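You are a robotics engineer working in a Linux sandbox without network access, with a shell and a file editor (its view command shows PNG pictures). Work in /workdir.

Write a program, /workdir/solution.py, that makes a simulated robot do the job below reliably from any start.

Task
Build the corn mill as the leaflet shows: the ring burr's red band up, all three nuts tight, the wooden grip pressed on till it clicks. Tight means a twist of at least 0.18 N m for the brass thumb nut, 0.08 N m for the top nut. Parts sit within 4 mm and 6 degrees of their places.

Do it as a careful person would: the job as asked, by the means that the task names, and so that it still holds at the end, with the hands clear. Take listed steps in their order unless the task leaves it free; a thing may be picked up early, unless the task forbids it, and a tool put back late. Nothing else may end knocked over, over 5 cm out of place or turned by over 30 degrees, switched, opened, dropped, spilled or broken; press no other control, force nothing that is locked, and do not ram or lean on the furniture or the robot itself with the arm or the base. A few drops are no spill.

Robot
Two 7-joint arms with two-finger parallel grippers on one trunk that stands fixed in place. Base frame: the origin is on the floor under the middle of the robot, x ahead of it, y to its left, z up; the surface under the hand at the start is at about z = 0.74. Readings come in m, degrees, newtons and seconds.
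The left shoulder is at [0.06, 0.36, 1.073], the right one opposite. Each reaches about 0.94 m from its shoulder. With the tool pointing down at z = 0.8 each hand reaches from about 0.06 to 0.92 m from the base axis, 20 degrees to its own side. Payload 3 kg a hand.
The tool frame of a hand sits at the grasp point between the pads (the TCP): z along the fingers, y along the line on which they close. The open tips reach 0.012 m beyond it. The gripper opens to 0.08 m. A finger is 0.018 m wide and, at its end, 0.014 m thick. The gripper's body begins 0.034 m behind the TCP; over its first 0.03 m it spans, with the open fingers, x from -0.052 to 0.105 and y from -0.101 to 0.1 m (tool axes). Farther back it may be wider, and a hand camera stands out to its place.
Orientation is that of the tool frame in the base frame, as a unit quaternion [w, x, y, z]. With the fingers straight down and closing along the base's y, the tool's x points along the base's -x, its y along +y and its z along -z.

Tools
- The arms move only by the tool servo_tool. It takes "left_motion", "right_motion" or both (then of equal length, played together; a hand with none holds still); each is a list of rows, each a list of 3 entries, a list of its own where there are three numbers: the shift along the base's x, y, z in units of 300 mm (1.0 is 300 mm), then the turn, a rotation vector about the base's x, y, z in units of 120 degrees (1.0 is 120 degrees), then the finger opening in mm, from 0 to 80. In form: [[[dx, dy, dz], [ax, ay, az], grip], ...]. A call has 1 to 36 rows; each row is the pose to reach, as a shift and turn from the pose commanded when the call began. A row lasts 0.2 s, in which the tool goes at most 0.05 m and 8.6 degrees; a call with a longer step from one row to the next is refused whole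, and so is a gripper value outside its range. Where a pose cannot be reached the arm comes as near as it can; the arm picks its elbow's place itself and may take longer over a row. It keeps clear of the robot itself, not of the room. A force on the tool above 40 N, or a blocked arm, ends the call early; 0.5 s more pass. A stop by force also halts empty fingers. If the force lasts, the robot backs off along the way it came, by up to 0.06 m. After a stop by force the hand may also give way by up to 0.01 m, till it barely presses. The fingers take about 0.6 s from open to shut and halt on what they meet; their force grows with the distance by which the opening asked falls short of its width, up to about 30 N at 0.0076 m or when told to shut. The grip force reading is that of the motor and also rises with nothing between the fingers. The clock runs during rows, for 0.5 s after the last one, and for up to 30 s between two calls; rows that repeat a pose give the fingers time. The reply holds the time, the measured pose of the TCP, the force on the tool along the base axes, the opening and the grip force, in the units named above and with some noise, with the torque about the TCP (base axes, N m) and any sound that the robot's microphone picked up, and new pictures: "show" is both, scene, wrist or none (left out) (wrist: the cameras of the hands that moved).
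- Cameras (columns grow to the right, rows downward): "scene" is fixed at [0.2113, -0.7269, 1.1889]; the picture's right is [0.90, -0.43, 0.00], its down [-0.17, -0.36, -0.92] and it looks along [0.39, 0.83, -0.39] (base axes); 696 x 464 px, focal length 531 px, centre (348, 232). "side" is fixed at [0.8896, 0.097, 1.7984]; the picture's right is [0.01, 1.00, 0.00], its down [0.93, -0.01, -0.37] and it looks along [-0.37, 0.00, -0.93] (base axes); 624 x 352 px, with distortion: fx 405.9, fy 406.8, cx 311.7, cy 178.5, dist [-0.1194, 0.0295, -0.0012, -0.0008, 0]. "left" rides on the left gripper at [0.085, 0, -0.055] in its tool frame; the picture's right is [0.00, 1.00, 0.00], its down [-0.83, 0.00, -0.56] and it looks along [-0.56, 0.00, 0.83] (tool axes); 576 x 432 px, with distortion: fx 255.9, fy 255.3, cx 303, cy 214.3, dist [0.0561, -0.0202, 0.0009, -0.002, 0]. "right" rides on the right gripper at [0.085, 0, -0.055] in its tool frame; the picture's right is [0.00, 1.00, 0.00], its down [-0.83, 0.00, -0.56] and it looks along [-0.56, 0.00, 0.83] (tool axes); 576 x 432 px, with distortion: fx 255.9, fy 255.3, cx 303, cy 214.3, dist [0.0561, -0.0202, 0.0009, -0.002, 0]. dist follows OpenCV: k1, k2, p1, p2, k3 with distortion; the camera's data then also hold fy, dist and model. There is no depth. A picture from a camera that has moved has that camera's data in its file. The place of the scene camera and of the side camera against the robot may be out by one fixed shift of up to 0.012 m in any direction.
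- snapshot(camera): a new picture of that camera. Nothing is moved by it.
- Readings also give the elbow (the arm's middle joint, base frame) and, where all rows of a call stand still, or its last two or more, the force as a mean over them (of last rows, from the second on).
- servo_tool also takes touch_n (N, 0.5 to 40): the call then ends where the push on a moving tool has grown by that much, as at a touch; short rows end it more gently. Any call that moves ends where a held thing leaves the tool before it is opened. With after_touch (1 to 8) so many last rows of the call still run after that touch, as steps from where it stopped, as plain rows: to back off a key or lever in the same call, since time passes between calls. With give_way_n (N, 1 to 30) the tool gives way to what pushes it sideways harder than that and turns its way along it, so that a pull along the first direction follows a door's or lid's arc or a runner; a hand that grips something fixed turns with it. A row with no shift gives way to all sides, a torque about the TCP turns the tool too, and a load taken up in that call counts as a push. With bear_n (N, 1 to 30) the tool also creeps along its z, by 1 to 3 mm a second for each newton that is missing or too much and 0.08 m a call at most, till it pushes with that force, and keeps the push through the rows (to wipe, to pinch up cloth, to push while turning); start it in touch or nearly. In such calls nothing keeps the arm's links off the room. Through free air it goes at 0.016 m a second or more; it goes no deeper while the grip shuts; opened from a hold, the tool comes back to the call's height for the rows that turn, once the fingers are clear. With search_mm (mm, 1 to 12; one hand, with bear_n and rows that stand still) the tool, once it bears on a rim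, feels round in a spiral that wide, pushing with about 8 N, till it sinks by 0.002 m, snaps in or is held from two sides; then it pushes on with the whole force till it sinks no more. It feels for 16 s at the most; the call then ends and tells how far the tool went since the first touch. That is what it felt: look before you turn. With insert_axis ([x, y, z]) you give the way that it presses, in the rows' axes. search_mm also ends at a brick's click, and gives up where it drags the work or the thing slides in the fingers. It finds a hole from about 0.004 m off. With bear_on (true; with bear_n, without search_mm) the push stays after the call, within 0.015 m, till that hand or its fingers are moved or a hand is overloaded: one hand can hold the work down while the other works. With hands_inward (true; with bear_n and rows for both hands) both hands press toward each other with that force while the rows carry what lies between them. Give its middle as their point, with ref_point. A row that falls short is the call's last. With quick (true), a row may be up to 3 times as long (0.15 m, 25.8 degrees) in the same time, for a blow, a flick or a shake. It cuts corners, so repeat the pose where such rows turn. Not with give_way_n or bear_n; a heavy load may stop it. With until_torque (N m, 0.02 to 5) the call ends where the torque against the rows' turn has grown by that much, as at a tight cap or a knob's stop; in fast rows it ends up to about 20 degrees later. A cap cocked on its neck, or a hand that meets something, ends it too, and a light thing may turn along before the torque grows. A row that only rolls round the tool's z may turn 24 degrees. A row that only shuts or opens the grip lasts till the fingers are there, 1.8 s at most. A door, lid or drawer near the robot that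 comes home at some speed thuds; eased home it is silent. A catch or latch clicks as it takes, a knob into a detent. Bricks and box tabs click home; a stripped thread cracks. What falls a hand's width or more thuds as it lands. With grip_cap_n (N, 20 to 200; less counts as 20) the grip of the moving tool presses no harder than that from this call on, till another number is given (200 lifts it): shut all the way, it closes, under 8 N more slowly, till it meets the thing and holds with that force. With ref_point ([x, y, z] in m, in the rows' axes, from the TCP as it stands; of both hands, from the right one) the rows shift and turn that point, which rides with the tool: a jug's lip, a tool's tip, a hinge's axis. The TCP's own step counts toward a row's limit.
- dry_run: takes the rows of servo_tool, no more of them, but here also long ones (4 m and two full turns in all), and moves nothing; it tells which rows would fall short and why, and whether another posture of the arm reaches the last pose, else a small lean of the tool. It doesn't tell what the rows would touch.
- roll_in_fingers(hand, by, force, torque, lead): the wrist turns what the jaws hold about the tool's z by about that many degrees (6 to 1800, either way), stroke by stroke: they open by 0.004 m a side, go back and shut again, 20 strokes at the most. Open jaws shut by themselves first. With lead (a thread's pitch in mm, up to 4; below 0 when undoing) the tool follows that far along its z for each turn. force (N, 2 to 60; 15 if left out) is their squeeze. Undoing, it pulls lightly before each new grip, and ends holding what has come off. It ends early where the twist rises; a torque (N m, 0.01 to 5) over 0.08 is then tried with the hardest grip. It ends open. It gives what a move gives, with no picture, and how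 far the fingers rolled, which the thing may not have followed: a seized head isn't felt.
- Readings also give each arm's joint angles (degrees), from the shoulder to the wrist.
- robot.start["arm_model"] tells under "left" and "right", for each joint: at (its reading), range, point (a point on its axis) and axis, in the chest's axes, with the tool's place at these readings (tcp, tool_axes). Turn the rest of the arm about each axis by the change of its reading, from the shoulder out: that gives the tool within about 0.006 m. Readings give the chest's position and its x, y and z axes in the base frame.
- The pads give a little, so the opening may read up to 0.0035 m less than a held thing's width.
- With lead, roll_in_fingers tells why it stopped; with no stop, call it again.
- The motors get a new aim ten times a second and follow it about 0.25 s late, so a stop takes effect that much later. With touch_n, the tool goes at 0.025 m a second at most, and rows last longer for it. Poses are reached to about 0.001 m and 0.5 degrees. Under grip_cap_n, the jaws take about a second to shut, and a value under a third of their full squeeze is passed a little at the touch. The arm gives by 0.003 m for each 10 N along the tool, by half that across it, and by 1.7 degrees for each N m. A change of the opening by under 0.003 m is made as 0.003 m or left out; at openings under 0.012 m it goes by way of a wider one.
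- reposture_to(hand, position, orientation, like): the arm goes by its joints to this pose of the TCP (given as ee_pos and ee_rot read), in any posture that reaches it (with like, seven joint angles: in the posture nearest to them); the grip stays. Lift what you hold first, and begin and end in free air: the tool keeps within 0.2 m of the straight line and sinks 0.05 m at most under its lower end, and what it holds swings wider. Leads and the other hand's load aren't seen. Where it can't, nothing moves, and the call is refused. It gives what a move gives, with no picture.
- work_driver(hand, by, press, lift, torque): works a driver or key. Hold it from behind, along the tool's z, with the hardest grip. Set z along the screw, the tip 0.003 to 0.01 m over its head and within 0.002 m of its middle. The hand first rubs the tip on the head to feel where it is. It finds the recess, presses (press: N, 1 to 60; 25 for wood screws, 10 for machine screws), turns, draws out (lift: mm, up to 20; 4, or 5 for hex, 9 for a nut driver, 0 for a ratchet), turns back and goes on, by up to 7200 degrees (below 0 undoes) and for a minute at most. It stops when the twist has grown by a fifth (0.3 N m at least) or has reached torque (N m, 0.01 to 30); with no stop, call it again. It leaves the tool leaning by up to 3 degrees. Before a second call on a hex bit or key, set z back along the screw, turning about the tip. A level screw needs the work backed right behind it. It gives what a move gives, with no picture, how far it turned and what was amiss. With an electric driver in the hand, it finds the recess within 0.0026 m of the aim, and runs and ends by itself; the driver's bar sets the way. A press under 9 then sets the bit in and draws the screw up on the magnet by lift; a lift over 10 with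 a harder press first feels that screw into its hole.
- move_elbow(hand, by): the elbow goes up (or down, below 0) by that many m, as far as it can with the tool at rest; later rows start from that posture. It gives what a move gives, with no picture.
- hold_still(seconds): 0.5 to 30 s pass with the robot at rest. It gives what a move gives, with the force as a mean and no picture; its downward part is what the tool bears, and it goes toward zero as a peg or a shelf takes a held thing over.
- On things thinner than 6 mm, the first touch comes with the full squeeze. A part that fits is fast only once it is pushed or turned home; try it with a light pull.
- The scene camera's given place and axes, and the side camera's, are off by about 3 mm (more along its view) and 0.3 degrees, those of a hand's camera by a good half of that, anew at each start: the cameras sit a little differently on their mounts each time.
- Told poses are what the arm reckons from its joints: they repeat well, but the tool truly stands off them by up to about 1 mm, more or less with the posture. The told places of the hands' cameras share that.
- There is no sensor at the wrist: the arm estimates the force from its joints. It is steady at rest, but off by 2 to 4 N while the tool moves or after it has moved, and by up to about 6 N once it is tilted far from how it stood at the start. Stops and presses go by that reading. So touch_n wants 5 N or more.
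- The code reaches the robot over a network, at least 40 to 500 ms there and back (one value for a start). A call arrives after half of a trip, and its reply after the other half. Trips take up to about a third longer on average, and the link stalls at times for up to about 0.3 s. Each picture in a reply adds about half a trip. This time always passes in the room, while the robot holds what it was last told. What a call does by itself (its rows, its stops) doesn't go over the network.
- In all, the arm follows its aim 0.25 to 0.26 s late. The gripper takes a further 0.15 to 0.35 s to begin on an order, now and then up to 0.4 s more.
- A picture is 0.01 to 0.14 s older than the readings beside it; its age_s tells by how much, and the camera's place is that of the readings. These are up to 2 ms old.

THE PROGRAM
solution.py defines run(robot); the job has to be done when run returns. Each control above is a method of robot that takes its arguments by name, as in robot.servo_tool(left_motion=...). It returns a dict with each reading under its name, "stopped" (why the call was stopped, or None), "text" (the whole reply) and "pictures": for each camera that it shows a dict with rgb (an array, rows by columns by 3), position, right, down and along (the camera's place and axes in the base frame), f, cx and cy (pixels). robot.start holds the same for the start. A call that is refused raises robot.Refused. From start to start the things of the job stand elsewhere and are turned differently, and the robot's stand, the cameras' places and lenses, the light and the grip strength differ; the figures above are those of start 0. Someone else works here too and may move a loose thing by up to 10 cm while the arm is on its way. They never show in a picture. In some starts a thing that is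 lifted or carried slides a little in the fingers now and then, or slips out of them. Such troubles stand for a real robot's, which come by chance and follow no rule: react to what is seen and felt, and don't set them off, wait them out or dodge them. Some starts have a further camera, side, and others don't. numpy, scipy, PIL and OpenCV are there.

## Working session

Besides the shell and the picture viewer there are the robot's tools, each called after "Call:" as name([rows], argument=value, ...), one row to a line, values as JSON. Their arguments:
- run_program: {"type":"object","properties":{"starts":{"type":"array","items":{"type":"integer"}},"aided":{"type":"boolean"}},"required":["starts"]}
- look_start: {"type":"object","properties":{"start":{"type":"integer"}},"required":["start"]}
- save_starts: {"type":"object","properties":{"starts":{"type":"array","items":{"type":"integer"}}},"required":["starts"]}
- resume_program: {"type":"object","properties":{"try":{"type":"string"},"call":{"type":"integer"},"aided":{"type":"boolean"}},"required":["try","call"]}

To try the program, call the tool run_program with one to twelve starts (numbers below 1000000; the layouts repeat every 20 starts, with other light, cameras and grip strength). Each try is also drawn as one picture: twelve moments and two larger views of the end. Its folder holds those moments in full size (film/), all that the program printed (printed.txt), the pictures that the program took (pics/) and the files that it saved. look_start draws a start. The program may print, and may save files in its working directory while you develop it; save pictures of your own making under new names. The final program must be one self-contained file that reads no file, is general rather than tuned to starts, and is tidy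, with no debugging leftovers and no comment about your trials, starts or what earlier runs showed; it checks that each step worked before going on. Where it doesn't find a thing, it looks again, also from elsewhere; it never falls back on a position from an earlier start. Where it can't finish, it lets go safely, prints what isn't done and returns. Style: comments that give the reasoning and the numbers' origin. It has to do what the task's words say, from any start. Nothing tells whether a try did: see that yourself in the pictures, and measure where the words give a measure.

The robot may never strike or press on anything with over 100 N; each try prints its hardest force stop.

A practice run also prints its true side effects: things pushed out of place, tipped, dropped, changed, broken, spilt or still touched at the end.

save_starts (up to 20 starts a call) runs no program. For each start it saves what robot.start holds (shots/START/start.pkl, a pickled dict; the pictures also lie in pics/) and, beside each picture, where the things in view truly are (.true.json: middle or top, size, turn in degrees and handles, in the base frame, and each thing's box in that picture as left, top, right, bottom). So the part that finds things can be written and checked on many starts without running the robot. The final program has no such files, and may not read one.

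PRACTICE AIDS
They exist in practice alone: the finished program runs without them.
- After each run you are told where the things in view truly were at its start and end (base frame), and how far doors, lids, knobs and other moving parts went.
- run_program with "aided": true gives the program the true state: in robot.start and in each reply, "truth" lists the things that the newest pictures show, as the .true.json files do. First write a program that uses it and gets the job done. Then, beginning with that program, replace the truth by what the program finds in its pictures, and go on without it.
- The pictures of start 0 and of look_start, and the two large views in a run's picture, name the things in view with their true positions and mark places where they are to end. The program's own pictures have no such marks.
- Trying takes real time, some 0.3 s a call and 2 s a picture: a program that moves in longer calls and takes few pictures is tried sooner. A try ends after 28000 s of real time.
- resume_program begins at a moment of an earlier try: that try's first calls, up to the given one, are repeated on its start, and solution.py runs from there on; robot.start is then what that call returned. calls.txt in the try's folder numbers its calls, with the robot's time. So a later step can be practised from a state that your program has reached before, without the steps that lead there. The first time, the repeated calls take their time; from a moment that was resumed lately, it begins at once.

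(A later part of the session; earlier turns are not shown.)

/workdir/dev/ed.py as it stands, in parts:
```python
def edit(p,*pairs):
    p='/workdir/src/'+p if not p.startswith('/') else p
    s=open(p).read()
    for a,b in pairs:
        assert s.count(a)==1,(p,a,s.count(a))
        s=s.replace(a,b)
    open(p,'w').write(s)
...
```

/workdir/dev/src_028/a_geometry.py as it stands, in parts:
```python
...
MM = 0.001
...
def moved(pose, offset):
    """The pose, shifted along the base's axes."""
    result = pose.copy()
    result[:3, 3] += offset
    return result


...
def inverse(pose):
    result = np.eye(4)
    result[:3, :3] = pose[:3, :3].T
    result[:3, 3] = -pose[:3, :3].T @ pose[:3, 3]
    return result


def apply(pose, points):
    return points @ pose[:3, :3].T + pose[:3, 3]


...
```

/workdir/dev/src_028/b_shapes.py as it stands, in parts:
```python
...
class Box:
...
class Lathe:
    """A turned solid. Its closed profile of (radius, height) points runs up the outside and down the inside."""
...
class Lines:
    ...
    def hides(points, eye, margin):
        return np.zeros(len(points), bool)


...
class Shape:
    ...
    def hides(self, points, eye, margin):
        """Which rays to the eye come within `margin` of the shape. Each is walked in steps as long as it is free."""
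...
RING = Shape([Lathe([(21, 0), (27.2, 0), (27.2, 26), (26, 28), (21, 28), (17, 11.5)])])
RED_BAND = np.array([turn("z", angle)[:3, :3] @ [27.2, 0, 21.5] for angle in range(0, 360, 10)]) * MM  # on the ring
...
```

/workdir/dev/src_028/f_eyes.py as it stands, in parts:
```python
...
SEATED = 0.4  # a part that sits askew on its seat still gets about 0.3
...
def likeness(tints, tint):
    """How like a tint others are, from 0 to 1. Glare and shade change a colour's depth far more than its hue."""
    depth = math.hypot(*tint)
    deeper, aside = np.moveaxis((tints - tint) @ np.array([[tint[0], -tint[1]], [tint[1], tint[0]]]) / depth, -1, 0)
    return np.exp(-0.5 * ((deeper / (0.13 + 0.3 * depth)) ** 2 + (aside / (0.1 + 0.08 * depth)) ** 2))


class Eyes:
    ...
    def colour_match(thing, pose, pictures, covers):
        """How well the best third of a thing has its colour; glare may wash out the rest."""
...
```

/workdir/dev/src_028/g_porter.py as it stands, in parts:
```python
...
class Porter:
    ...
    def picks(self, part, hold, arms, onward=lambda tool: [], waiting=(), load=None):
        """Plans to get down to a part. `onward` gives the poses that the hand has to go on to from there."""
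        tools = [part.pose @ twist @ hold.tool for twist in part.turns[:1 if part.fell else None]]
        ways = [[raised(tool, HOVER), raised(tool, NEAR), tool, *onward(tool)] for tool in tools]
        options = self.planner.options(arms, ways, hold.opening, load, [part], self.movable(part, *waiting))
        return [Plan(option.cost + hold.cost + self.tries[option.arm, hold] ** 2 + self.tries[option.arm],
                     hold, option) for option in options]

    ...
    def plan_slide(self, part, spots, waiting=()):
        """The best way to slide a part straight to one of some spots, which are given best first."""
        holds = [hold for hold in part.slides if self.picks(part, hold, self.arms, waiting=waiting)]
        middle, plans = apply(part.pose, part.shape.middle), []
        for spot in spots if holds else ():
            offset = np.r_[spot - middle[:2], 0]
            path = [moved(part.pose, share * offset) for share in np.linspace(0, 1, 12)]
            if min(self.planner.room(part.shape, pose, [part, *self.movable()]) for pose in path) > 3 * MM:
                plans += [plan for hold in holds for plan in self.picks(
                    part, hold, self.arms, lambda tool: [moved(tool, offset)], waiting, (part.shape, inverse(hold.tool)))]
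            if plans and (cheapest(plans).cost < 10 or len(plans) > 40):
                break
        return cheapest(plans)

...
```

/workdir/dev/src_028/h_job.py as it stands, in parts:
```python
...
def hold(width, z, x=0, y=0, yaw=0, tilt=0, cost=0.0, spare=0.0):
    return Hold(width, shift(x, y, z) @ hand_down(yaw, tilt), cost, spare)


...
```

```bash
cd /workdir && cat src/b_shapes.py
```

```text
# ---------------------------------------------------------------- solids
# Each solid gives its signed distance (for clearances and for what hides what) and its edges as seen from an eye.

def line(start, end, step):
    """Points along a straight edge, with their tangents."""
    start, end = np.asarray(start, float), np.asarray(end, float)
    count = max(1, round(np.linalg.norm(end - start) / step))
    share = (np.arange(count)[:, None] + 0.5) / count
    return np.c_[start + share * (end - start), np.tile(unit(end - start), (count, 1))]


class Box:
    def __init__(self, x, y, z):
        self.low, self.high = np.array([x, y, z], float).T * MM
        self.centre, self.half = (self.low + self.high) / 2, (self.high - self.low) / 2

    def distance(self, points):
        over = np.abs(points - self.centre) - self.half
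        return np.linalg.norm(np.maximum(over, 0), axis=-1) + np.minimum(over.max(-1), 0)

    def edges(self, eye, step):
        return np.vstack([line(*(self.centre + self.half * np.roll([end, a, b], axis) for end in (-1, 1)), step)
                          for axis, a, b in product(range(3), (-1, 1), (-1, 1))])


class Lathe:
    """A turned solid. Its closed profile of (radius, height) points runs up the outside and down the inside."""

    def __init__(self, profile):
        self.profile = np.array(profile, float) * MM
        reach, heights = self.profile[:, 0].max(), self.profile[:, 1]
        self.low, self.high = np.array([[-reach, -reach, heights.min()], [reach, reach, heights.max()]])
        sides = np.stack([self.profile, np.roll(self.profile, -1, 0)], 1)
        self.sides = sides[sides[:, :, 0].max(1) > 0]

    def distance(self, points):
        r, z = np.hypot(points[..., 0], points[..., 1])[..., None], points[..., 2:]
        (r0, z0), (dr, dz) = self.sides[:, 0].T, (self.sides[:, 1] - self.sides[:, 0]).T
        share = np.clip(((r - r0) * dr + (z - z0) * dz) / (dr * dr + dz * dz), 0, 1)
        nearest = np.sqrt(((r - r0 - share * dr) ** 2 + (z - z0 - share * dz) ** 2).min(-1))
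        crossed = ((z0 > z) != (z0 + dz > z)) & (r < r0 + (z - z0) * dr / np.where(dz == 0, 1, dz))
        return np.where(crossed.sum(-1) % 2, -nearest, nearest)

    def edges(self, eye, step):
        found = []
        for r, z in self.profile[self.profile[:, 0] > 0]:
            a = np.linspace(0, 2 * np.pi, max(8, round(2 * np.pi * r / step)), endpoint=False)
            found.append(np.c_[r * np.cos(a), r * np.sin(a), z + 0 * a, -np.sin(a), np.cos(a), 0 * a])
        for (r0, z0), (r1, z1) in self.sides[self.sides[:, 1, 1] - self.sides[:, 0, 1] > 1.5 * MM]:
            # The two lines along which the line of sight grazes this band of the outside.
            cosine = (r0 + (r1 - r0) / (z1 - z0) * (eye[2] - z0)) / max(np.hypot(eye[0], eye[1]), 1e-6)
            for sign in (-1, 1) if abs(cosine) < 1 else ():
                a = math.atan2(eye[1], eye[0]) + sign * math.acos(cosine)
                c, s = math.cos(a), math.sin(a)
                found.append(line([r0 * c, r0 * s, z0], [r1 * c, r1 * s, z1], step))
        return np.vstack(found)


class Hexagon:
    """An upright six-sided prism with two flats across x."""

    def __init__(self, across_flats, bottom, top):
        self.half, self.bottom, self.top = across_flats / 2 * MM, bottom * MM, top * MM
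        angles = np.radians([0, 60, 120])
        self.normals = np.array([np.cos(angles), np.sin(angles)])
        reach = self.half / math.cos(math.pi / 6)
        self.low, self.high = np.array([[-self.half, -reach, self.bottom], [self.half, reach, self.top]])

    def distance(self, points):
        sideways = np.abs(points[..., :2] @ self.normals).max(-1) - self.half
        return np.maximum(sideways, np.maximum(self.bottom - points[..., 2], points[..., 2] - self.top))

    def edges(self, eye, step):
        angles = np.radians(np.arange(30, 391, 60))
        corners = np.c_[np.cos(angles), np.sin(angles)] * self.high[1]
        return np.vstack([line([*a, z], [*b, z], step) for a, b in pairwise(corners) for z in (self.bottom, self.top)]
                         + [line([*a, self.bottom], [*a, self.top], step) for a in corners[1:]])


class Placed:
    """A solid, put at a pose."""

    def __init__(self, solid, pose):
        self.solid, self.pose, self.back = solid, pose, inverse(pose)
        corners = apply(pose, corners_of(solid))
        self.low, self.high = corners.min(0), corners.max(0)

    def distance(self, points):
        return self.solid.distance(apply(self.back, points))

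    def edges(self, eye, step):
        found = self.solid.edges(apply(self.back, eye), step)
        return np.c_[apply(self.pose, found[:, :3]), found[:, 3:] @ self.pose[:3, :3].T]


class Lines:
    """Bare straight edges, which hide nothing."""

    def __init__(self, ends):
        self.ends = np.array(ends, float) * MM
        self.middle = self.ends.mean((0, 1))

    def edges(self, eye, step):
        return np.vstack([line(start, end, step) for start, end in self.ends])

    @staticmethod
    def hides(points, eye, margin):
        return np.zeros(len(points), bool)


def corners_of(solid):
    return np.array(list(product(*zip(solid.low, solid.high))))


def rod(radius, bottom, top, x=0):
    solid = Lathe([(0, bottom), (radius, bottom), (radius, top), (0, top)])
    return Placed(solid, shift(x)) if x else solid


class Shape:
    """Solids, less holes, plus solids that stand in the holes."""

    def __init__(self, solids, holes=(), inserts=()):
        self.solids, self.holes, self.inserts = list(solids), list(holes), list(inserts)
        self.low = np.min([s.low for s in self.solids], 0)
        self.high = np.max([s.high for s in self.solids], 0)
        self.middle = (self.low + self.high) / 2
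        self.radius = float(np.linalg.norm(self.high - self.low) / 2)

    def distance(self, points):
        result = np.min([s.distance(points) for s in self.solids], 0)
        for hole in self.holes:
            # The 0.3 mm keep a hole that ends flush with a face from leaving a skin there.
            result = np.maximum(result, 0.3 * MM - hole.distance(points))
        for insert in self.inserts:
            result = np.minimum(result, insert.distance(points))
        return result

    def seams(self, eye, step):
        found = np.vstack([s.edges(eye, step) for s in self.solids + self.holes + self.inserts])
        return found[np.abs(self.distance(found[:, :3])) < 0.4 * MM]

    def edges(self, eye, step):
        """The seams that show in a picture: where the surface bends by some 20 degrees, or the sight grazes it."""
        found = self.seams(eye, step)
        points, tangents = found[:, :3], found[:, 3:]
        side = unit(np.cross(tangents, eye - points))
        depth = np.cross(side, tangents)
        here, *around = self.distance(points + 0.5 * MM * np.array([0 * side, side, -side, depth, -depth]))
        rises = (np.array(around) - here) / (0.5 * MM)
        return found[(np.abs(rises.sum(0)) > 0.4) | (rises[2:].min(0) > -0.1)]

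    @cached_property
    def outline(self):
        """Points on the seams. Two shapes that collide have such points of one inside the other."""
        points = np.vstack([self.seams(eye, 6 * MM)[:, :3] for eye in np.eye(3)])
        return np.unique(points.round(4), axis=0)

    @cached_property
    def hulls(self):
        return [solid.edges(np.ones(3), 8 * MM)[:, :3] for solid in self.solids]

    @cached_property
    def inside(self):
        """Points within the shape: wherever they show in a picture, it has the shape's colour."""
        step = max(2.5 * MM, self.radius / 16)
        points = np.vstack([list(product(*map(np.arange, solid.low + 1.5 * MM, solid.high, [step] * 3)))
                            for solid in self.solids])
        return points[self.distance(points) < -1.2 * MM]

    def height(self, pose):
        """How far its lowest point is over the table."""
        return (self.outline @ pose[2, :3]).min() + pose[2, 3] - TABLE

    def laid(self, attitude, place):
        """Its pose on the table, turned like `attitude` and with its middle over a place."""
        pose = moved(attitude, np.r_[place[:2], TABLE] - apply(attitude, self.middle))
        return moved(pose, -UP * self.height(pose))

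    def nearest(self, points, far):
        """The least distance of a set of points (or of each of several sets) from the shape, up to `far`."""
        near = ((points > self.low - far) & (points < self.high + far)).all(-1)
        distances = np.full(near.shape, far)
        if near.any():
            distances[near] = np.minimum(far, self.distance(points[near]))
        return distances.min(-1)

    def hides(self, points, eye, margin):
        """Which rays to the eye come within `margin` of the shape. Each is walked in steps as long as it is free."""
        way = unit(eye - points)
        with np.errstate(divide="ignore", invalid="ignore"):
            a, b = (self.low - margin - points) / way, (self.high + margin - points) / way
        walked = np.maximum(np.nanmax(np.minimum(a, b), 1), 1.2 * MM)
        leaves = np.minimum(np.nanmin(np.maximum(a, b), 1), np.linalg.norm(eye - points, axis=1))
        hidden = np.zeros(len(points), bool)
        for count in range(24):
            going = np.flatnonzero((walked < leaves) & ~hidden)
            if not len(going):
                break
            free = self.distance(points[going] + way[going] * walked[going, None])
            hidden[going] = free < margin
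            walked[going] += np.maximum(free - margin, (1 + 0.25 * count) * MM)
        return hidden


# ---------------------------------------------------------------- the kit
# Sizes in mm, measured in close pictures. Each part's origin is at the bottom of its main axis. The body's x runs
# along its two posts and its drawer opening faces -y.

BODY = Shape(
    [Box((-88, 88), (-115, 70), (0, 12)), Box((-76, 76), (-58, 58), (14, 85))],
    [Lathe([(0, 47), (22.25, 47), (22.25, 67), (27.75, 67), (27.75, 85), (0, 85)]), Box((-31, 31), (-58, 45), (14, 47))],
    [Lathe([(5.25, 50), (9, 50), (9, 64), (5.25, 64)])])
POST = Shape([Lathe([(0, 0), (9, 0), (9, 3), (6, 3), (6, 53), (2.85, 53), (2.85, 76), (0, 76)])])
POST_X = 64  # the two posts stand on the body, this far from the spindle
DRAWER = Shape(
    [Box((-27.6, 27.6), (0, 98), (0, 30.3)), Box((-35.6, 35.6), (-11.5, 0), (0, 36)),
     Placed(Lathe([(0, 11.5), (4, 11.5), (4, 22), (9.7, 22), (9.7, 31.5), (0, 31.5)]), shift(z=18.5) @ turn("x", 90))],
    [Box((-23.8, 23.8), (4, 94), (4, 30.3))])
PEG_BLOCK = Shape([Box((-30, 30), (-30, 30), (0, 20.7))])
SPINDLE = Shape([Lathe([(0, 0), (3.8, 0), (5, 2), (5, 15), (8, 15), (8, 17.5), (4.7, 17.5), (4.7, 41), (4, 41),
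                        (4, 130), (2.85, 130), (2.85, 143), (0, 143)])])
CONE = Shape([Lathe([(0, 0), (17.6, 0), (17.6, 2), (11, 15), (11, 29), (0, 29)])], [Hexagon(10, 0, 29)])
RING = Shape([Lathe([(21, 0), (27.2, 0), (27.2, 26), (26, 28), (21, 28), (17, 11.5)])])
RED_BAND = np.array([turn("z", angle)[:3, :3] @ [27.2, 0, 21.5] for angle in range(0, 360, 10)]) * MM  # on the ring
HOPPER = Shape([Lathe([(28, 0), (31.7, 0), (31.7, 12), (26, 12), (49, 36), (49, 51), (45.8, 51), (45.8, 35.7),
                       (21.5, 9.5), (28, 9.5)])])
BRIDGE = Shape([Box((-78, 78), (-11, 11), (0, 12))],
               [rod(4.75, 0, 12), rod(3.9, 0, 12, -POST_X), rod(3.9, 0, 12, POST_X)])
THUMB_NUT = Shape([Lathe([(3.4, 0), (8.3, 0), (8.3, 4.5), (12.6, 4.5), (12, 14.8), (3.4, 14.8)])])
SPACER = Shape([Lathe([(4.5, 0), (9.5, 0), (9.5, 20), (5.5, 20), (4.5, 19)])])
CRANK_ARM = 78  # from the crank's hexagon to its peg
PEG = Shape([rod(3, 10, 21.3)])
CRANK = Shape([rod(12, 0, 10), Box((0, CRANK_ARM), (-7.8, 7.8), (0, 10)), rod(11, 0, 10, CRANK_ARM),
               Placed(*PEG.solids, shift(CRANK_ARM))], [Hexagon(7.75, 0, 10)])
TOP_NUT = Shape([Lathe([(3, 0.8), (12.7, 0.8), (13, 13.5), (11, 17.7), (0, 20), (0, 14), (3, 14)])])
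GRIP = Shape([Lathe([(3, 0), (10.5, 0), (12.2, 7), (13.7, 16), (14, 22), (13.1, 27.5), (11, 31), (0, 33), (0, 14),
                     (3, 14)])])
# The leaflet's board leans back by 25 degrees from its foot edge, on a stand.
LEAFLET = Shape([Placed(Box((-210, 210), (0, 3), (0, 293)), turn("x", -25)), Box((-195, 195), (100, 193), (0, 180))])
WALL = Shape([Box((0, 100), (-900, 900), (0, 900))])


@lru_cache(maxsize=None)
def finger_shape(opening):
    """Both fingers in the tool's axes, at an opening in whole mm. Behind its pad each finger slants outward."""
    return Shape(Box((-half, half), sorted([side * (opening / 2 + near), side * (opening / 2 + far)]), z)
                 for side in (-1, 1)
                 for half, near, far, z in ((9, 0, 14.5, (-6.5, 12)), (9, 9, 19.5, (-12, -6.5)),
                                            (9.5, 12, 23, (-18, -12)), (10.5, 13, 27, (-34, -18))))


def pad_edges(opening):
    """The four edges of each black finger tip that the hand's own camera sees sharply."""
    edges = [((9.05, 2.5, 9.2), (9.05, 9, 9.2)), ((-8.25, 2.5, -5.9), (-8.25, 7.5, -5.9)),
             ((9.15, 9.35, 8), (9.15, 9.35, -4.5)), ((6.75, 7.95, -6.25), (-6.25, 7.95, -6.25))]
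    return Lines([[(x, side * (opening / 2 + y), z) for x, y, z in edge] for edge in edges for side in (-1, 1)])


@lru_cache(maxsize=None)
def hand_shape(opening):
    return Shape([Box((-19.5, 19.5), (-103, 103), (-105, -34)), Box((-32, 32), (-45, 45), (-110, -66)),  # palm
                  Box((-52, -28), (-17, 17), (-80, -44)),  # the block on its back
                  Box((75, 110), (-13, 13), (-82, -48)),  # the camera and its stalk
                  Placed(rod(6, 0, 54), shift(30, 0, -95) @ turn("y", 68)),
                  Box((-30, 30), (-90, 90), (-150, -110)), rod(46, -290, -110),  # wrist
                  *finger_shape(opening).solids])
```

```bash
cd /workdir && cat src/e_fit.py
```

```text
# ---------------------------------------------------------------- pictures, and shapes fitted to their edges

class Picture:
    """A camera's picture. `covers` lists (shape, pose) of what may stand between the camera and a thing."""

    def __init__(self, shot, pose, covers=()):
        self.rgb = shot["rgb"].astype(np.float32)
        self.pose, self.eye, self.covers = pose, pose[:3, 3], list(covers)
        # The told centre counts from the frame's corner, the arrays from the middle of the first pixel.
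        self.lens = np.array([[shot["f"], 0, shot["cx"] - 0.5], [0, shot.get("fy", shot["f"]), shot["cy"] - 0.5],
                              [0, 0, 1]])
        self.distortion = np.array(shot.get("dist", np.zeros(5)), float)
        self.size = np.array(self.rgb.shape[1::-1])
        self.spread = {}

    def project(self, points):
        local = (points - self.eye) @ self.pose[:3, :3]
        depth = np.maximum(local[..., 2], 1e-3)
        x, y = local[..., 0] / depth, local[..., 1] / depth
        k1, k2, p1, p2, k3 = self.distortion
        r2 = np.minimum(x * x + y * y, 3)  # far outside the picture the lens model would fold back
        scale = 1 + r2 * (k1 + r2 * (k2 + r2 * k3))
        bent = np.stack([x * scale + 2 * p1 * x * y + p2 * (r2 + 2 * x * x),
                         y * scale + 2 * p2 * x * y + p1 * (r2 + 2 * y * y)], -1)
        return bent * np.diag(self.lens)[:2] + self.lens[:2, 2]

    def on_plane(self, pixels, height):
        """Where the pixels' rays meet a level plane."""
        flat = cv2.undistortPoints(np.array(pixels, float).reshape(-1, 1, 2), self.lens, self.distortion)[:, 0]
        rays = np.c_[flat, np.ones(len(flat))] @ self.pose[:3, :3].T
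        return self.eye + rays * (height - self.eye[2]) / np.minimum(rays[:, 2:], -1e-3)

    def pixel_size(self, point):
        return np.linalg.norm(point - self.eye) / self.lens[0, 0]

    def shows(self, points, covers=()):
        """Which points lie in the frame with nothing in front of them."""
        pixels = self.project(points)
        seen = ((pixels > 4) & (pixels < self.size - 5)).all(1) & ((points - self.eye) @ self.pose[:3, 2] > 0.02)
        for shape, pose in [*self.covers, *covers]:
            back = inverse(pose)
            seen[seen] = ~shape.hides(apply(back, points[seen]), apply(back, self.eye), 1 * MM)
        return seen

    @staticmethod
    def sample(image, pixels):
        flat = pixels.reshape(-1, pixels.shape[-2], 2).astype(np.float32)
        found = cv2.remap(image, flat, None, cv2.INTER_LINEAR, borderMode=cv2.BORDER_REPLICATE)
        return found.reshape(pixels.shape[:-1] + image.shape[2:])

    def painted(self, placed):
        """The pixels that some (shape, pose) cover, each of their solids taken as convex."""
        mask = np.zeros(self.rgb.shape[:2], np.uint8)
        for shape, pose in placed:
            for points in shape.hulls:
                points = apply(pose, points)
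                points = points[(points - self.eye) @ self.pose[:3, 2] > 0.01]
                if len(points):
                    cv2.fillConvexPoly(mask, cv2.convexHull(np.rint(self.project(points)).astype(np.int32)), 1)
        return cv2.dilate(mask, np.ones((5, 5), np.uint8)) > 0

    @cached_property
    def ground(self):
        """For each pixel the point of the table's plane behind it."""
        pixels = np.indices(self.size).T
        return self.on_plane(pixels, TABLE).reshape(self.rgb.shape)

    @cached_property
    def tints(self):
        """log(red / green) and log(blue / green) of each pixel: its colour without its brightness."""
        logs = np.log(cv2.GaussianBlur(self.rgb, (0, 0), 1) + 8)
        return logs[..., ::2] - logs[..., 1:2]

    @cached_property
    def slopes(self):
        """The change of colour per pixel, to the right and downward, as a share of the brightness thereabouts."""
        smooth = cv2.GaussianBlur(self.rgb, (0, 0), 0.6)
        level = cv2.GaussianBlur(self.rgb.mean(2), (0, 0), 5)[..., None] + 40
        return [cv2.Scharr(smooth, -1, *way, scale=1 / 32) / level for way in ((1, 0), (0, 1))]

    def contrast(self, pixels, normals):
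        """How strongly an edge with that normal shows at the pixels; an edge that runs otherwise counts for nothing."""
        right, down = (self.sample(slope, pixels) for slope in self.slopes)
        across = np.linalg.norm(right * normals[..., :1] + down * normals[..., 1:], axis=-1)
        along = np.linalg.norm(right * normals[..., 1:] - down * normals[..., :1], axis=-1)
        return across, across > 2 * along

    @cached_property
    def ridges(self):
        """The sharp edges, thinned to lines, with strengths up to 255, sorted into eight maps by their direction."""
        right, down = self.slopes
        angle = 0.5 * np.arctan2(2 * (right * down).sum(2), (right * right - down * down).sum(2))
        size = np.sqrt((right * right + down * down).sum(2))
        grid, normal = np.indices(size.shape)[::-1].transpose(1, 2, 0), np.stack([np.cos(angle), np.sin(angle)], -1)
        crest = size >= np.maximum(self.sample(size, grid + normal), self.sample(size, grid - normal))
        strength = np.where(crest, clarity(size), 0)
        off = np.abs(wrap(np.degrees(angle) - 22.5 * np.arange(8)[:, None, None], 180))
        return (255 * strength * np.clip((33 - off) / 15, 0, 1)).astype(np.uint8)

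    def nearness(self, radius):
        """`ridges`, spread so that an edge still counts half at `radius` pixels from it."""
        if radius not in self.spread:
            kernel = cv2.getStructuringElement(cv2.MORPH_ELLIPSE, (2 * radius + 1,) * 2)
            maps = [cv2.GaussianBlur(cv2.dilate(ridge, kernel), (0, 0), 0.6 * radius) for ridge in self.ridges]
            self.spread[radius] = np.array(maps)
        return self.spread[radius]


def clarity(contrast):
    """0 for the slopes of grain and soft shadows, toward 1 for the edges of things."""
    return contrast ** 2 / (contrast ** 2 + 0.04 ** 2)


class Outline:
    """The edges of a shape that a picture should show while the shape is near the given pose."""

    def __init__(self, picture, shape, pose, covers=(), spacing=3.0):
        self.picture = picture
        step = 0.7 * spacing * picture.pixel_size(apply(pose, shape.middle))
        eye = apply(inverse(pose), picture.eye)
        edges = shape.edges(eye, step)
        # Edges that point away from the camera are thinned out, so that each pixel of an edge counts alike.
        ends = picture.project(apply(pose, np.stack([edges[:, :3], edges[:, :3] + step * edges[:, 3:]])))
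        lengths = np.minimum(np.linalg.norm(ends[1] - ends[0], axis=1) / spacing, 1)
        edges = edges[np.diff(np.floor(np.cumsum(lengths)), prepend=0) > 0]
        edges = edges[picture.shows(apply(pose, edges[:, :3]), covers)]
        self.edges = edges[~shape.hides(edges[:, :3], eye, -0.1 * MM)]

    def __len__(self):
        return len(self.edges)

    def draw(self, pose):
        """The edges' pixels and normals in the picture."""
        pixels = self.picture.project(apply(pose, self.edges[:, :3]))
        ahead = self.picture.project(apply(pose, self.edges[:, :3] + 0.1 * MM * self.edges[:, 3:]))
        return pixels, unit(ahead - pixels)[:, ::-1] * [1, -1]

    def find(self, pose, reach):
        """For each point the offset (pixels) along its normal to the likeliest edge, and how clear that edge is."""
        pixels, normals = self.draw(pose)
        steps = np.arange(-reach - 0.5, reach + 0.6, 0.5)
        across, straight = self.picture.contrast(pixels[:, None] + steps[:, None] * normals[:, None], normals[:, None])
        before, here, after = across[:, :-2], across[:, 1:-1], across[:, 2:]
        clear = clarity(here) * ((here >= before) & (here > after) & straight[:, 1:-1])
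        best = np.arange(len(pixels)), (clear * np.exp(-(steps[1:-1] / reach) ** 2)).argmax(1)
        bend = np.minimum(before[best] - 2 * here[best] + after[best], -1e-9)
        return steps[1:-1][best[1]] + np.clip(0.25 * (before[best] - after[best]) / bend, -0.25, 0.25), clear[best]


def outlines_of(shape, pose, pictures, covers, spacing=3.0):
    return [outline for outline in (Outline(picture, shape, pose, covers, spacing) for picture in pictures) if outline]


def nudged(pose, change, frame):
    """The pose, shifted (mm) and turned (degrees) by six numbers along and about the axes of a frame."""
    step = shift(*change[:3])
    step[:3, :3] = Rotation.from_rotvec(change[3:], degrees=True).as_matrix()
    return frame @ step @ inverse(frame) @ pose


@dataclass
class Fit:
    pose: np.ndarray
    support: float  # the share of the expected edges that the pictures do show
    points: int  # how many edge points were expected


def support_of(found):
    return found.support


def evidence_of(found):
    """For fits that expect unlike numbers of edges. A quarter of the edges are met by chance."""
    return (found.support - 0.25) * found.points


def fit(shape, pose, pictures, spread, covers=(), frame=None, prior=None, reaches=(4, 3, 2, 1.5, 1.5)):
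    """Moves a shape till its edges lie on those in the pictures.

    `spread` tells how far (mm, degrees) it may well be from `prior` along and about each axis of `frame`, 0 for not
    at all. Both are the first pose unless they are given.
    """
    prior = pose if prior is None else prior
    frame = prior if frame is None else frame
    spread = np.array(spread, float)
    free = np.flatnonzero(spread)
    offset = inverse(frame) @ pose @ inverse(prior) @ frame
    change = np.r_[offset[:3, 3] / MM, Rotation.from_matrix(offset[:3, :3]).as_rotvec(degrees=True)]
    for count, reach in enumerate(reaches):
        if count % 3 == 0:
            outlines = outlines_of(shape, pose, pictures, covers)
            if not outlines:
                return Fit(pose, 0.0, 0)
        slopes = []
        for outline in outlines:
            pixels, normals = outline.draw(pose)
            tried = [outline.draw(nudged(prior, change + 0.05 * np.eye(6)[axis], frame))[0] for axis in free]
            slopes.append((((np.array(tried) - pixels) / 0.05) * normals).sum(2).T)
        slopes = np.vstack(slopes)
        offsets, clear = np.hstack([outline.find(pose, reach) for outline in outlines])
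        step = np.zeros(len(free))
        for width in (reach, reach / 2, reach / 3):
            # Neighbouring points err alike, so each weighs as if it were good to 2 pixels only.
            weights = clear / (1 + ((offsets - slopes @ step) / width) ** 2) ** 2 / 2 ** 2
            step = np.linalg.solve((slopes.T * weights) @ slopes + np.diag(spread[free] ** -2),
                                   (slopes.T * weights) @ offsets - change[free] / spread[free] ** 2)
        change[free] += step
        pose = nudged(prior, change, frame)
    return Fit(pose, float(np.mean(clear * np.exp(-((offsets - slopes @ step) / 1.2) ** 2))), len(clear))


def meets(outlines, pose, middle, changes, blur):
    """Rates many small shifts (mm) and turns (degrees) of a pose by the share of edges that come within `blur` mm
    of an edge in the pictures."""
    total = np.zeros(len(changes))
    for outline in outlines:
        picture, points = outline.picture, apply(pose, outline.edges[:, :3])
        maps = picture.nearness(max(1, round(blur * MM / picture.pixel_size(middle))))
        pixels, normals = outline.draw(pose)
        way = np.rint(np.arctan2(normals[:, 1], normals[:, 0]) / (np.pi / 8)).astype(int) % 8
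        steps = [MM * axis for axis in np.eye(3)] + [np.radians(np.cross(axis, points - middle)) for axis in np.eye(3)]
        slopes = np.stack([picture.project(points + step) - pixels for step in steps[:changes.shape[1]]])
        places = pixels + (changes @ slopes.reshape(len(slopes), -1)).reshape(len(changes), -1, 2)
        places = np.clip(places + 0.5, 0, picture.size - 1).astype(int)
        total += maps[way, places[..., 1], places[..., 0]].sum(1)
    return total / (10 + sum(map(len, outlines)))


def scan(shape, pose, pictures, reach, step, yaws=(0,), covers=(), axes=np.eye(3)[:2], pivot=None):
    """Tries a shape all over a grid (mm, along two axes) and at several yaws. Gives the pose that meets most edges."""
    pivot = apply(pose, shape.middle) if pivot is None else pivot
    steps = np.arange(-round(reach / step), round(reach / step) + 1) * step
    offsets = np.stack(np.meshgrid(steps, steps), -1).reshape(-1, 2) @ axes
    offsets = offsets[np.linalg.norm(offsets, axis=1) < reach + step / 2]
    scores, drawn_at = [], None
    for yaw in yaws:
        turned = spun(pose, yaw, pivot)
        if drawn_at is None or abs(yaw - drawn_at) > 20:
            outlines, drawn_at = outlines_of(shape, turned, pictures, covers, 5), yaw
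        scores.append(meets(outlines, turned, apply(turned, shape.middle), offsets, 0.6 * step))
    yaw, offset = np.unravel_index(np.argmax(scores), np.shape(scores))
    return moved(spun(pose, yaws[yaw], pivot), offsets[offset] * MM)


def shake(shape, pose, pictures, step, covers=()):
    """Tries a shape in a shrinking cloud of poses, shifted and turned every way, then fits the best one."""
    cloud = np.random.default_rng(0).normal(size=(2500, 6)) * np.repeat([1, np.degrees(1.5 * MM / shape.radius)], 3)
    for size in (2 * step, step, step / 2):
        frame = moved(np.eye(4), apply(pose, shape.middle))
        scores = meets(outlines_of(shape, pose, pictures, covers, 5), pose, frame[:3, 3], size * cloud, size / 3)
        pose = nudged(pose, size * cloud[scores.argmax()], frame)
    return fit(shape, pose, pictures, (4, 4, 4, 8, 8, 8), covers, moved(np.eye(4), apply(pose, shape.middle)))
```

```bash
cd /workdir && cat src/f_eyes.py; awk 'length>120 {print FILENAME": "FNR}' src/*.py
```

```text
# ---------------------------------------------------------------- finding things

CELL = 5 * MM  # the maps of the table are made of such cells
CELLS = np.stack(np.meshgrid(np.arange(0, 1.3, CELL), np.arange(-1, 1, CELL), TABLE, indexing="ij"), -1)[:, :, 0]
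FOUND = 0.3  # the support from which a fit counts; right fits get 0.45 to 0.85
SEATED = 0.4  # a part that sits askew on its seat still gets about 0.3
UPRIGHT = 12  # degrees; a small part that stands may seem to lean by 9
SURE = 0.55  # no wrong fit gets this much


def map_table(pictures):
    """Two maps: where some picture shows the commonest colour before the robot, and where any looks at all."""
    bare, viewed = np.zeros((2, *CELLS.shape[:2]), bool)
    for picture in pictures:
        pixels = picture.project(CELLS)
        seen = ((pixels > 0) & (pixels < picture.size - 1)).all(2)
        seen &= picture.sample(np.float32(picture.painted(picture.covers)), pixels) == 0
        tints = picture.sample(picture.tints, pixels)
        usual = np.median(tints[seen & (np.abs(CELLS[..., :2] - [0.55, 0]) < [0.2, 0.5]).all(2)], 0)
        bare |= seen & (np.linalg.norm(tints - usual, axis=2) < 0.11)
        viewed |= seen
    return bare, viewed


def find_table(bare, viewed):
    """The low and high corner of the work top, which stands square to the robot: the best run of bare strips."""
    corners = np.array([[0.4, -0.45], [0.7, 0.45]])
    for axis in (1, 0):
        band = (CELLS[..., 1 - axis] > corners[0, 1 - axis]) & (CELLS[..., 1 - axis] < corners[1, 1 - axis])
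        share = (bare & band).sum(1 - axis) / np.maximum((viewed & band).sum(1 - axis), 1)
        balance = np.r_[0, np.cumsum(share - 0.3)]
        end = np.argmax(balance - np.minimum.accumulate(balance))
        corners[:, axis] = CELLS[0, 0, axis] + CELL * np.array([np.argmin(balance[:end]), end - 1])
    return corners


def find_leaflet(bare, table):
    """Roughly where the leaflet stands: a patch of its size that is never seen bare, with bare table before it."""
    around = np.stack(np.meshgrid(*[np.arange(-60, 61) * CELL] * 2, 0, indexing="ij"), -1)[:, :, 0]
    allowed = (CELLS[..., 0] < table[1, 0] - 0.12) & ((CELLS[..., :2] > table[0]) & (CELLS[..., :2] < table[1])).all(2)
    matches = []
    for yaw in range(-135, -44, 3):  # it faces the robot, to be read
        x, y, _ = np.moveaxis(apply(turn("z", -yaw), around) / MM, -1, 0)
        under, near = (abs(x) < 210) & (y > 0) & (y < 120), (abs(x) < 250) & (y > -40) & (y < 80)
        score = cv2.filter2D(np.float32(bare), -1, np.float32(np.where(under, -1, near))) * allowed
        matches.append((score.max(), yaw, tuple(CELLS.reshape(-1, 3)[score.argmax(), :2])))
    _, yaw, place = max(matches)
    return on_table(*place, yaw)


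def likeness(tints, tint):
    """How like a tint others are, from 0 to 1. Glare and shade change a colour's depth far more than its hue."""
    depth = math.hypot(*tint)
    deeper, aside = np.moveaxis((tints - tint) @ np.array([[tint[0], -tint[1]], [tint[1], tint[0]]]) / depth, -1, 0)
    return np.exp(-0.5 * ((deeper / (0.13 + 0.3 * depth)) ** 2 + (aside / (0.1 + 0.08 * depth)) ** 2))


class Eyes:
    """The hands' cameras, and the places of the things as they show them."""

    def __init__(self, robot, arms, things):
        self.things = things
        self.table = None  # the low and high corner of the work top
        self.mounts = {}  # each camera's pose in its tool's axes
        for arm in arms:
            shot = robot.start["pictures"][arm.side]
            told = moved(np.eye(4), shot["position"])
            told[:3, :3] = Rotation.from_matrix(np.array([shot["right"], shot["down"], shot["along"]]).T).as_matrix()
            self.mounts[arm] = inverse(arm.pose) @ told

    def calibrate(self, arm, shots):
        """A camera sits some mm off its told place. Its pictures of its own finger tips tell by how much."""
        pictures, pads = [Picture(shot, self.mounts[arm]) for shot in shots], pad_edges(arm.opening)
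        sight = unit(pads.middle - pictures[0].eye)
        starts = [scan(pads, moved(np.eye(4), depth * MM * sight), pictures, 6, 0.5, axes=across(sight))
                  for depth in np.arange(-6, 6.1, 1.5)]
        found = max((fit(pads, start, pictures, (4, 4, 4, 0, 0, 0), prior=np.eye(4), reaches=(2, 1.5, 1.5))
                     for start in starts), key=support_of)
        self.mounts[arm] = inverse(found.pose) @ self.mounts[arm]

    @staticmethod
    def shoot(arm):
        """A picture is up to 0.14 s older than its readings, so the arm first has to be at rest."""
        arm.call("hold_still", seconds=0.5)
        return arm.call("snapshot", camera=arm.side)["pictures"][arm.side]

    def develop(self, arm, shot, pose):
        return Picture(shot, pose @ self.mounts[arm], [(finger_shape(round(arm.opening)), pose)])

    def look(self, arm):
        shot = self.shoot(arm)
        return self.develop(arm, shot, arm.pose)

    def known(self, but=None):
        """(shape, pose) of the things whose places are known."""
        return [(t.shape, t.pose) for t in self.things if t is not but and not t.root.lost]

    def covers(self, thing, pose):
        """The other things that are near enough to hide a part of this one."""
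        return [(shape, at) for shape, at in self.known(thing)
                if gap(at, pose) < shape.radius + thing.shape.radius + 0.15]

    @staticmethod
    def colour_match(thing, pose, pictures, covers):
        """How well the best third of a thing has its colour; glare may wash out the rest."""
        if thing.tint is None:
            return 1.0
        inside = apply(pose, thing.shape.inside)
        seen = [(picture, inside[picture.shows(inside, covers)]) for picture in pictures]
        tints = [picture.sample(picture.tints, picture.project(points)) for picture, points in seen if len(points)]
        return np.percentile(likeness(np.vstack(tints), thing.tint), 70) if tints else 0.0

    def measure(self, thing, pose, pictures, reach, yaws=(0,)):
        """Fits a thing that stands on the table within `reach` mm of a pose."""
        shape, covers = thing.shape, self.covers(thing, pose)
        probes = apply(pose, shape.inside[::1 + len(shape.inside) // 150])
        views = [picture.shows(probes, covers).mean() / picture.pixel_size(probes.mean(0)) for picture in pictures]
        pictures = [pictures[index] for index in np.argsort(views)[::-1][:3] if views[index] > 0.3 * max(views)]
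        ends = (0, 180) if np.ptp(yaws) > 180 else (0,)  # the crank's two ends look much alike from afar
        while pictures:
            pose = scan(shape, pose, pictures[:2], reach, reach / 6, yaws, covers)
            if reach / 6 * MM < 2 * pictures[0].pixel_size(probes.mean(0)):  # from 2 pixels off, the fit takes over
                break
            reach, yaws = reach / 3, np.linspace(-1, 1, 5) * np.ptp(yaws) / len(yaws) if len(yaws) > 1 else (0,)
        middle = apply(pose, shape.middle)
        fits = [fit(shape, spun(pose, yaw, middle), pictures, (5, 5, 0, 0, 0, 5 * thing.oriented), covers,
                    frame=moved(np.eye(4), middle)) for yaw in ends]
        found = max(fits, key=support_of)
        found.support *= math.sqrt(0.1 + 0.9 * self.colour_match(thing, found.pose, pictures, covers))
        return found

    def spots(self, thing, pictures):
        """Where the pictures show the thing's colour together with sharp edges, the likeliest places first."""
        found = []
        for picture in pictures:
            on_top = ((picture.ground[..., :2] > self.table[0]) & (picture.ground[..., :2] < self.table[1])).all(2)
            mask = cv2.erode(np.uint8(on_top), np.ones((7, 7))) * ~picture.painted(self.known() + picture.covers)
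            size = thing.shape.radius / (picture.eye[2] - TABLE) * picture.lens[0, 0]
            colour, edges = (cv2.GaussianBlur(cv2.resize(image * mask, None, fx=0.25, fy=0.25,
                                                         interpolation=cv2.INTER_AREA), (0, 0), 0.4 * size / 4)
                             for image in (likeness(picture.tints, thing.tint), picture.ridges.max(0) / 255))
            weight = (colour + 0.1) * np.sqrt(edges * size)
            peaks = np.argwhere((weight == ndimage.maximum_filter(weight, size / 4 + 2)) & (weight > 0.15))
            if len(peaks):
                height = min(thing.shape.high - thing.shape.low) / 2 if thing.fell else thing.shape.middle[2]
                places = picture.on_plane(peaks[:, ::-1] * 4 + 1.5, TABLE + height)
                found += zip(weight[tuple(peaks.T)], places)
        kept = []
        for _, place in sorted(found, key=lambda spot: -spot[0]):
            if all(np.linalg.norm(place - other) > 0.4 * thing.shape.radius + 5 * MM for other in kept):
                kept.append(place)
        return kept

    def settle(self, thing, pose):
        """Takes a pose for a lost thing's, unless another thing stands there."""
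        for shape, at in self.known():
            # What fell leans on its neighbours, and may have pushed the light ones away.
            overlap = 1 * MM if not thing.fell else FAR if shape.radius < 0.1 else 4 * MM
            if apart(thing.shape, pose, shape, at) < -overlap or gap(pose, at) < 12 * MM:
                return
        thing.pose, thing.lost = pose, False

    def search(self, wanted, pictures):
        """Seeks lost things that stand upright. A sure match is taken at once; doubtful ones compete at the end."""
        matches = []
        for thing in (thing for thing in wanted if not thing.fell):
            shape = thing.shape
            yaws = np.arange(0, thing.symmetry, 7.5) if thing.symmetry else (0,)
            for place in self.spots(thing, pictures)[:6]:
                pose = moved(np.eye(4), place - shape.middle)
                found = self.measure(thing, pose, pictures, 0.4 * shape.radius / MM + 6, yaws)
                if found.support > FOUND and found.points > 12:
                    matches.append((found, thing))
                    if found.support > SURE:
                        self.settle(thing, found.pose)
                if not thing.lost:
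                    break
        for found, thing in sorted(matches, key=lambda match: -match[0].support):
            if thing.lost:
                self.settle(thing, found.pose)

    def merit(self, thing, found, pictures):
        """Rates a fit of a fallen part. Several parts have much the same edges either way up, so more has to count."""
        pose = found.pose
        sunk = max(0.0, -thing.shape.height(pose) / MM - 2.5)
        merit = found.support + 0.06 * (lean_of(pose) < UPRIGHT) - 0.03 * sunk
        if thing.shape is RING:
            facing = [RED_BAND[~RING.hides(RED_BAND, apply(inverse(pose), picture.eye), -0.1 * MM)] for picture in pictures]
            reds = [picture.sample(picture.tints, picture.project(apply(pose, points)))[:, 0]
                    for picture, points in zip(pictures, facing) if len(points)]
            merit += 0.5 * np.clip(np.percentile(np.hstack([0, *reds]), 75), 0, 0.3)  # 0 on steel, 0.3 on the band
        return merit

    def examine(self, thing, place, pictures):
        """Seeks a round part near a place, however it lies there. The pictures are from different sides."""
        shape, covers, fits = thing.shape, self.covers(thing, on_table(*place[:2])), []
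        radius = shape.radius / MM
        step = min(radius / 7, np.median(shape.high - shape.low) / MM / 4, 6)
        sight = unit(pictures[0].eye - place)
        for lean in range(0, 181, 20):
            yaws = np.arange(0, 360, np.degrees(2 * step / radius)) if lean % 180 else (0,)
            pose = scan(shape, shape.laid(turn("y", lean), place), pictures[:1], 0.7 * radius, step, yaws, covers)
            # If it is propped on something, it is nearer to the first camera than it seemed.
            pose = scan(shape, moved(pose, 12 * MM * sight), pictures, 15, step, covers=covers,
                        axes=[sight, across(sight)[0]])
            fits.append(shake(shape, pose, pictures, step, covers))
        found = max(fits, key=lambda each: self.merit(thing, each, pictures))
        if found.support * math.sqrt(0.1 + 0.9 * self.colour_match(thing, found.pose, pictures, covers)) > SEATED - 0.05:
            on_top = shape.height(found.pose) < 5 * MM
            stands = on_top and lean_of(found.pose) < UPRIGHT
            attitude = np.eye(4) if stands else found.pose
            self.settle(thing, shape.laid(attitude, apply(found.pose, shape.middle)) if on_top else found.pose)
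            thing.fell = thing.lost or not stands

    def confirm(self, thing, picture):
        """Measures a thing on the table anew. If it isn't where it was, the rest of the picture is searched."""
        yaws = np.degrees(np.linspace(-4, 4, 5) * MM / thing.shape.radius) if thing.oriented else (0,)
        found = self.measure(thing, thing.pose, [picture], 9, yaws)
        if found.support < SURE:  # a long thing that was shifted along its length still half fits its old place
            found = max(found, self.measure(thing, thing.pose, [picture], 36, 3 * np.array(yaws)), key=support_of)
        thing.lost = found.support < FOUND
        if thing.lost:
            self.search([thing], [picture])
        else:
            thing.pose = found.pose

    def review(self, picture, but):
        """Confirms the other things that stand on the table near the camera and in plain view."""
        for thing in self.things:
            if thing is not but and thing.tint and thing.base is None and not thing.lost:
                points, covers = apply(thing.pose, thing.shape.inside), self.covers(thing, thing.pose)
                if gap(thing.pose, picture.pose) < 0.3 and picture.shows(points, covers).mean() > 0.8:
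                    self.confirm(thing, picture)

    def refit(self, thing, picture, spread, start=None, **options):
        """Fits a thing near its pose (see `fit`)."""
        pose = thing.pose
        return fit(thing.shape, pose if start is None else start, [picture], spread, self.covers(thing, pose),
                   **{"prior": pose, **options})

    def measure_mill(self, body, picture):
        """The body's height is left a little free, to take up what the arm's own reckoning is out by."""
        if len(Outline(picture, body.shape, body.pose, self.covers(body, body.pose))) < 70:
            return  # from close by, the hopper may hide nearly all of it
        self.confirm(body, picture)
        if body.lost:
            raise Trouble("the mill isn't where it was")
        level = on_table(*body.pose[:2, 3], yaw_of(body.pose))
        body.pose = self.refit(body, picture, (3, 3, 0.7, 0, 0, 2), body.pose, prior=level, reaches=(2, 1.5)).pose

    def measure_pin(self, pin, picture):
        """Leans the spindle or a post about its foot, till its top is where the picture shows it, if it does.

        The spindle does lean, by up to 3 mm. And what is measured right beside the fingers is hardly put out by the
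        camera's errors.
        """
        pose = pin.pose
        shifted = scan(pin.shape, pose, [picture], 3.5, 0.7, covers=self.covers(pin, pose))
        x, y, _ = np.degrees((inverse(pose) @ shifted)[:3, 3] / (0.85 * pin.shape.high[2]))
        found = self.refit(pin, picture, (0.3, 0.3, 0, 1, 1, 0), pose @ turn("x", -y) @ turn("y", x),
                           reaches=(2, 1.5, 1.5))
        shows = found.support > FOUND and found.points > 12
        if shows:
            pin.pose = found.pose
        return shows

    def measure_load(self, part, picture):
        """How the held part sits in the fingers. It can slide down the pads and swing about the line between them."""
        pose, tool, fits = part.pose, part.base.pose, []
        level, middle = moved(turn("z", yaw_of(tool)), tool[:3, 3]), apply(pose, part.shape.middle)
        for sag in range(0, 25, 6):
            prior = raised(pose, -sag)
            start = scan(part.shape, prior, [picture], 4.5, 0.75, axes=across(unit(middle - picture.eye)))
            fits.append(self.refit(part, picture, (1.2, 0.7, 4, 1, 4, part.oriented), start, frame=level, prior=prior))
        found = max(fits, key=evidence_of)
        if np.linalg.norm(apply(found.pose, part.shape.middle) - middle) < 2 * MM:
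            # It hasn't slid. Then its depth is known better from where it stood than from its size in the picture.
            found = self.refit(part, picture, (0.5, 0.5, 0.5, 0.5, 2, 0.5 * part.oriented), found.pose, frame=level,
                               reaches=(2, 1.5))
        if found.support < FOUND:
            raise Trouble(f"the {part.name} doesn't show in the fingers as it should")
        part.pose = found.pose

    def measure_rise(self, part, picture, way):
        """Seeks a part all along the way (a vector) that it may be short of its seat, and gives the best fit."""
        pose, fits = part.pose, []
        axes = unit(np.array([way, np.cross(way, pose[:3, 3] - picture.eye)]))
        spread = (1, 1, 2, 1.5, 1.5, part.oriented) if way[2] > np.hypot(*way[:2]) else (1, 2, 1, 1, 1, 1)
        for share in np.linspace(0, 1, 2 + int(np.linalg.norm(way) / (7 * MM))):
            start = moved(pose, share * way)
            start = scan(part.shape, start, [picture], 4, 1, covers=self.covers(part, pose), axes=axes)
            fits.append(self.refit(part, picture, spread, start, prior=start, reaches=(3, 2, 1.5)))
            if fits[-1].support > SURE and fits[-1].points > 25:
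                break
        return max(fits, key=lambda found: found.support * min(found.points, 25))

    def measure_crank(self, crank, picture):
        """Tells whether the crank shows. It may point any way about the spindle, and droops by some degrees."""
        pose = moved(turn("y", 3.5), crank.pose[:3, 3])
        covers = self.covers(crank, pose)
        start = scan(crank.shape, pose, [picture], 1.5, 1.5, np.arange(0, 360, 2), covers, pivot=pose[:3, 3])
        found = self.refit(crank, picture, (0.7, 0.7, 0.5, 1, 1, 3), start, prior=start)
        # Its hub alone, with some 40 points, fits whichever way it points.
        shows = found.support > SEATED and found.points > 100
        if shows:
            crank.pose = found.pose
        return shows
src/b_shapes.py: 212
src/f_eyes.py: 190
src/f_eyes.py: 210
src/g_porter.py: 225
```

```bash
cd /workdir && cat dev/ed.py && cd dev && python - <<'EOF'
from ed import *
edit('b_shapes.py', ("""    [Lathe([(0, 47), (22.25, 47), (22.25, 67), (27.75, 67), (27.75, 85), (0, 85)]), Box((-31, 31), (-58, 45), (14, 47))],
""", """    [Lathe([(0, 47), (22.25, 47), (22.25, 67), (27.75, 67), (27.75, 85), (0, 85)]),
     Box((-31, 31), (-58, 45), (14, 47))],
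"""))
edit('f_eyes.py', ("""            facing = [RED_BAND[~RING.hides(RED_BAND, apply(inverse(pose), picture.eye), -0.1 * MM)] for picture in pictures]
""", """            facing = [RED_BAND[~RING.hides(RED_BAND, apply(inverse(pose), picture.eye), -0.1 * MM)]
                      for picture in pictures]
"""), ("""        if found.support * math.sqrt(0.1 + 0.9 * self.colour_match(thing, found.pose, pictures, covers)) > SEATED - 0.05:
""", """        if found.support * self.colour_match(thing, found.pose, pictures, covers) > SEATED - 0.05:
"""), ("""        \"\"\"How well the best third of a thing has its colour; glare may wash out the rest.\"\"\"
""", """        \"\"\"How well the best third of a thing has its colour, from 0.3 to 1; glare may wash out the rest.\"\"\"
"""), ("""        return np.percentile(likeness(np.vstack(tints), thing.tint), 70) if tints else 0.0
""", """        share = np.percentile(likeness(np.vstack(tints), thing.tint), 70) if tints else 0.0
        return math.sqrt(0.1 + 0.9 * share)
"""), ("""        found.support *= math.sqrt(0.1 + 0.9 * self.colour_match(thing, found.pose, pictures, covers))
""", """        found.support *= self.colour_match(thing, found.pose, pictures, covers)
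"""))
edit('g_porter.py', ("""                plans += [plan for hold in holds for plan in self.picks(
                    part, hold, self.arms, lambda tool: [moved(tool, offset)], waiting, (part.shape, inverse(hold.tool)))]
""", """                for hold in holds:
                    plans += self.picks(part, hold, self.arms, lambda tool: [moved(tool, offset)], waiting,
                                        (part.shape, inverse(hold.tool)))
"""))
EOF
cd .. && dev/build.sh && awk 'length>120 {print FILENAME": "FNR}' src/*.py; grep -n "colour_match" src/*.py dev/*.py | head
```

```text
def edit(p,*pairs):
    p='/workdir/src/'+p if not p.startswith('/') else p
    s=open(p).read()
    for a,b in pairs:
        assert s.count(a)==1,(p,a,s.count(a))
        s=s.replace(a,b)
    open(p,'w').write(s)
def span(p,a,b):
    s=open('/workdir/src/'+p).read(); i=s.index(a); return s[i:s.index(b,i)]
2307 solution.py
src/f_eyes.py:106:    def colour_match(thing, pose, pictures, covers):
src/f_eyes.py:132:        found.support *= self.colour_match(thing, found.pose, pictures, covers)
src/f_eyes.py:212:        if found.support * self.colour_match(thing, found.pose, pictures, covers) > SEATED - 0.05:
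dev/e2.py:32:        if found.support * math.sqrt(0.1 + 0.9 * self.colour_match(thing, found.pose, pictures, covers)) > SEATED - 0.05:
dev/t_exam2.py:16:    print(c['run'],c['name'],['%.0f:%.2f/%.2f/%d'%(lean_of(g.pose),a,g.support,g.points) for a,g in F[:4]],'err',((apply(f.pose,thing.shape.middle)-cen)/MM).round(1),'col %.2f'%J.eyes.colour_match(thing,f.pose,pics,[]),
```

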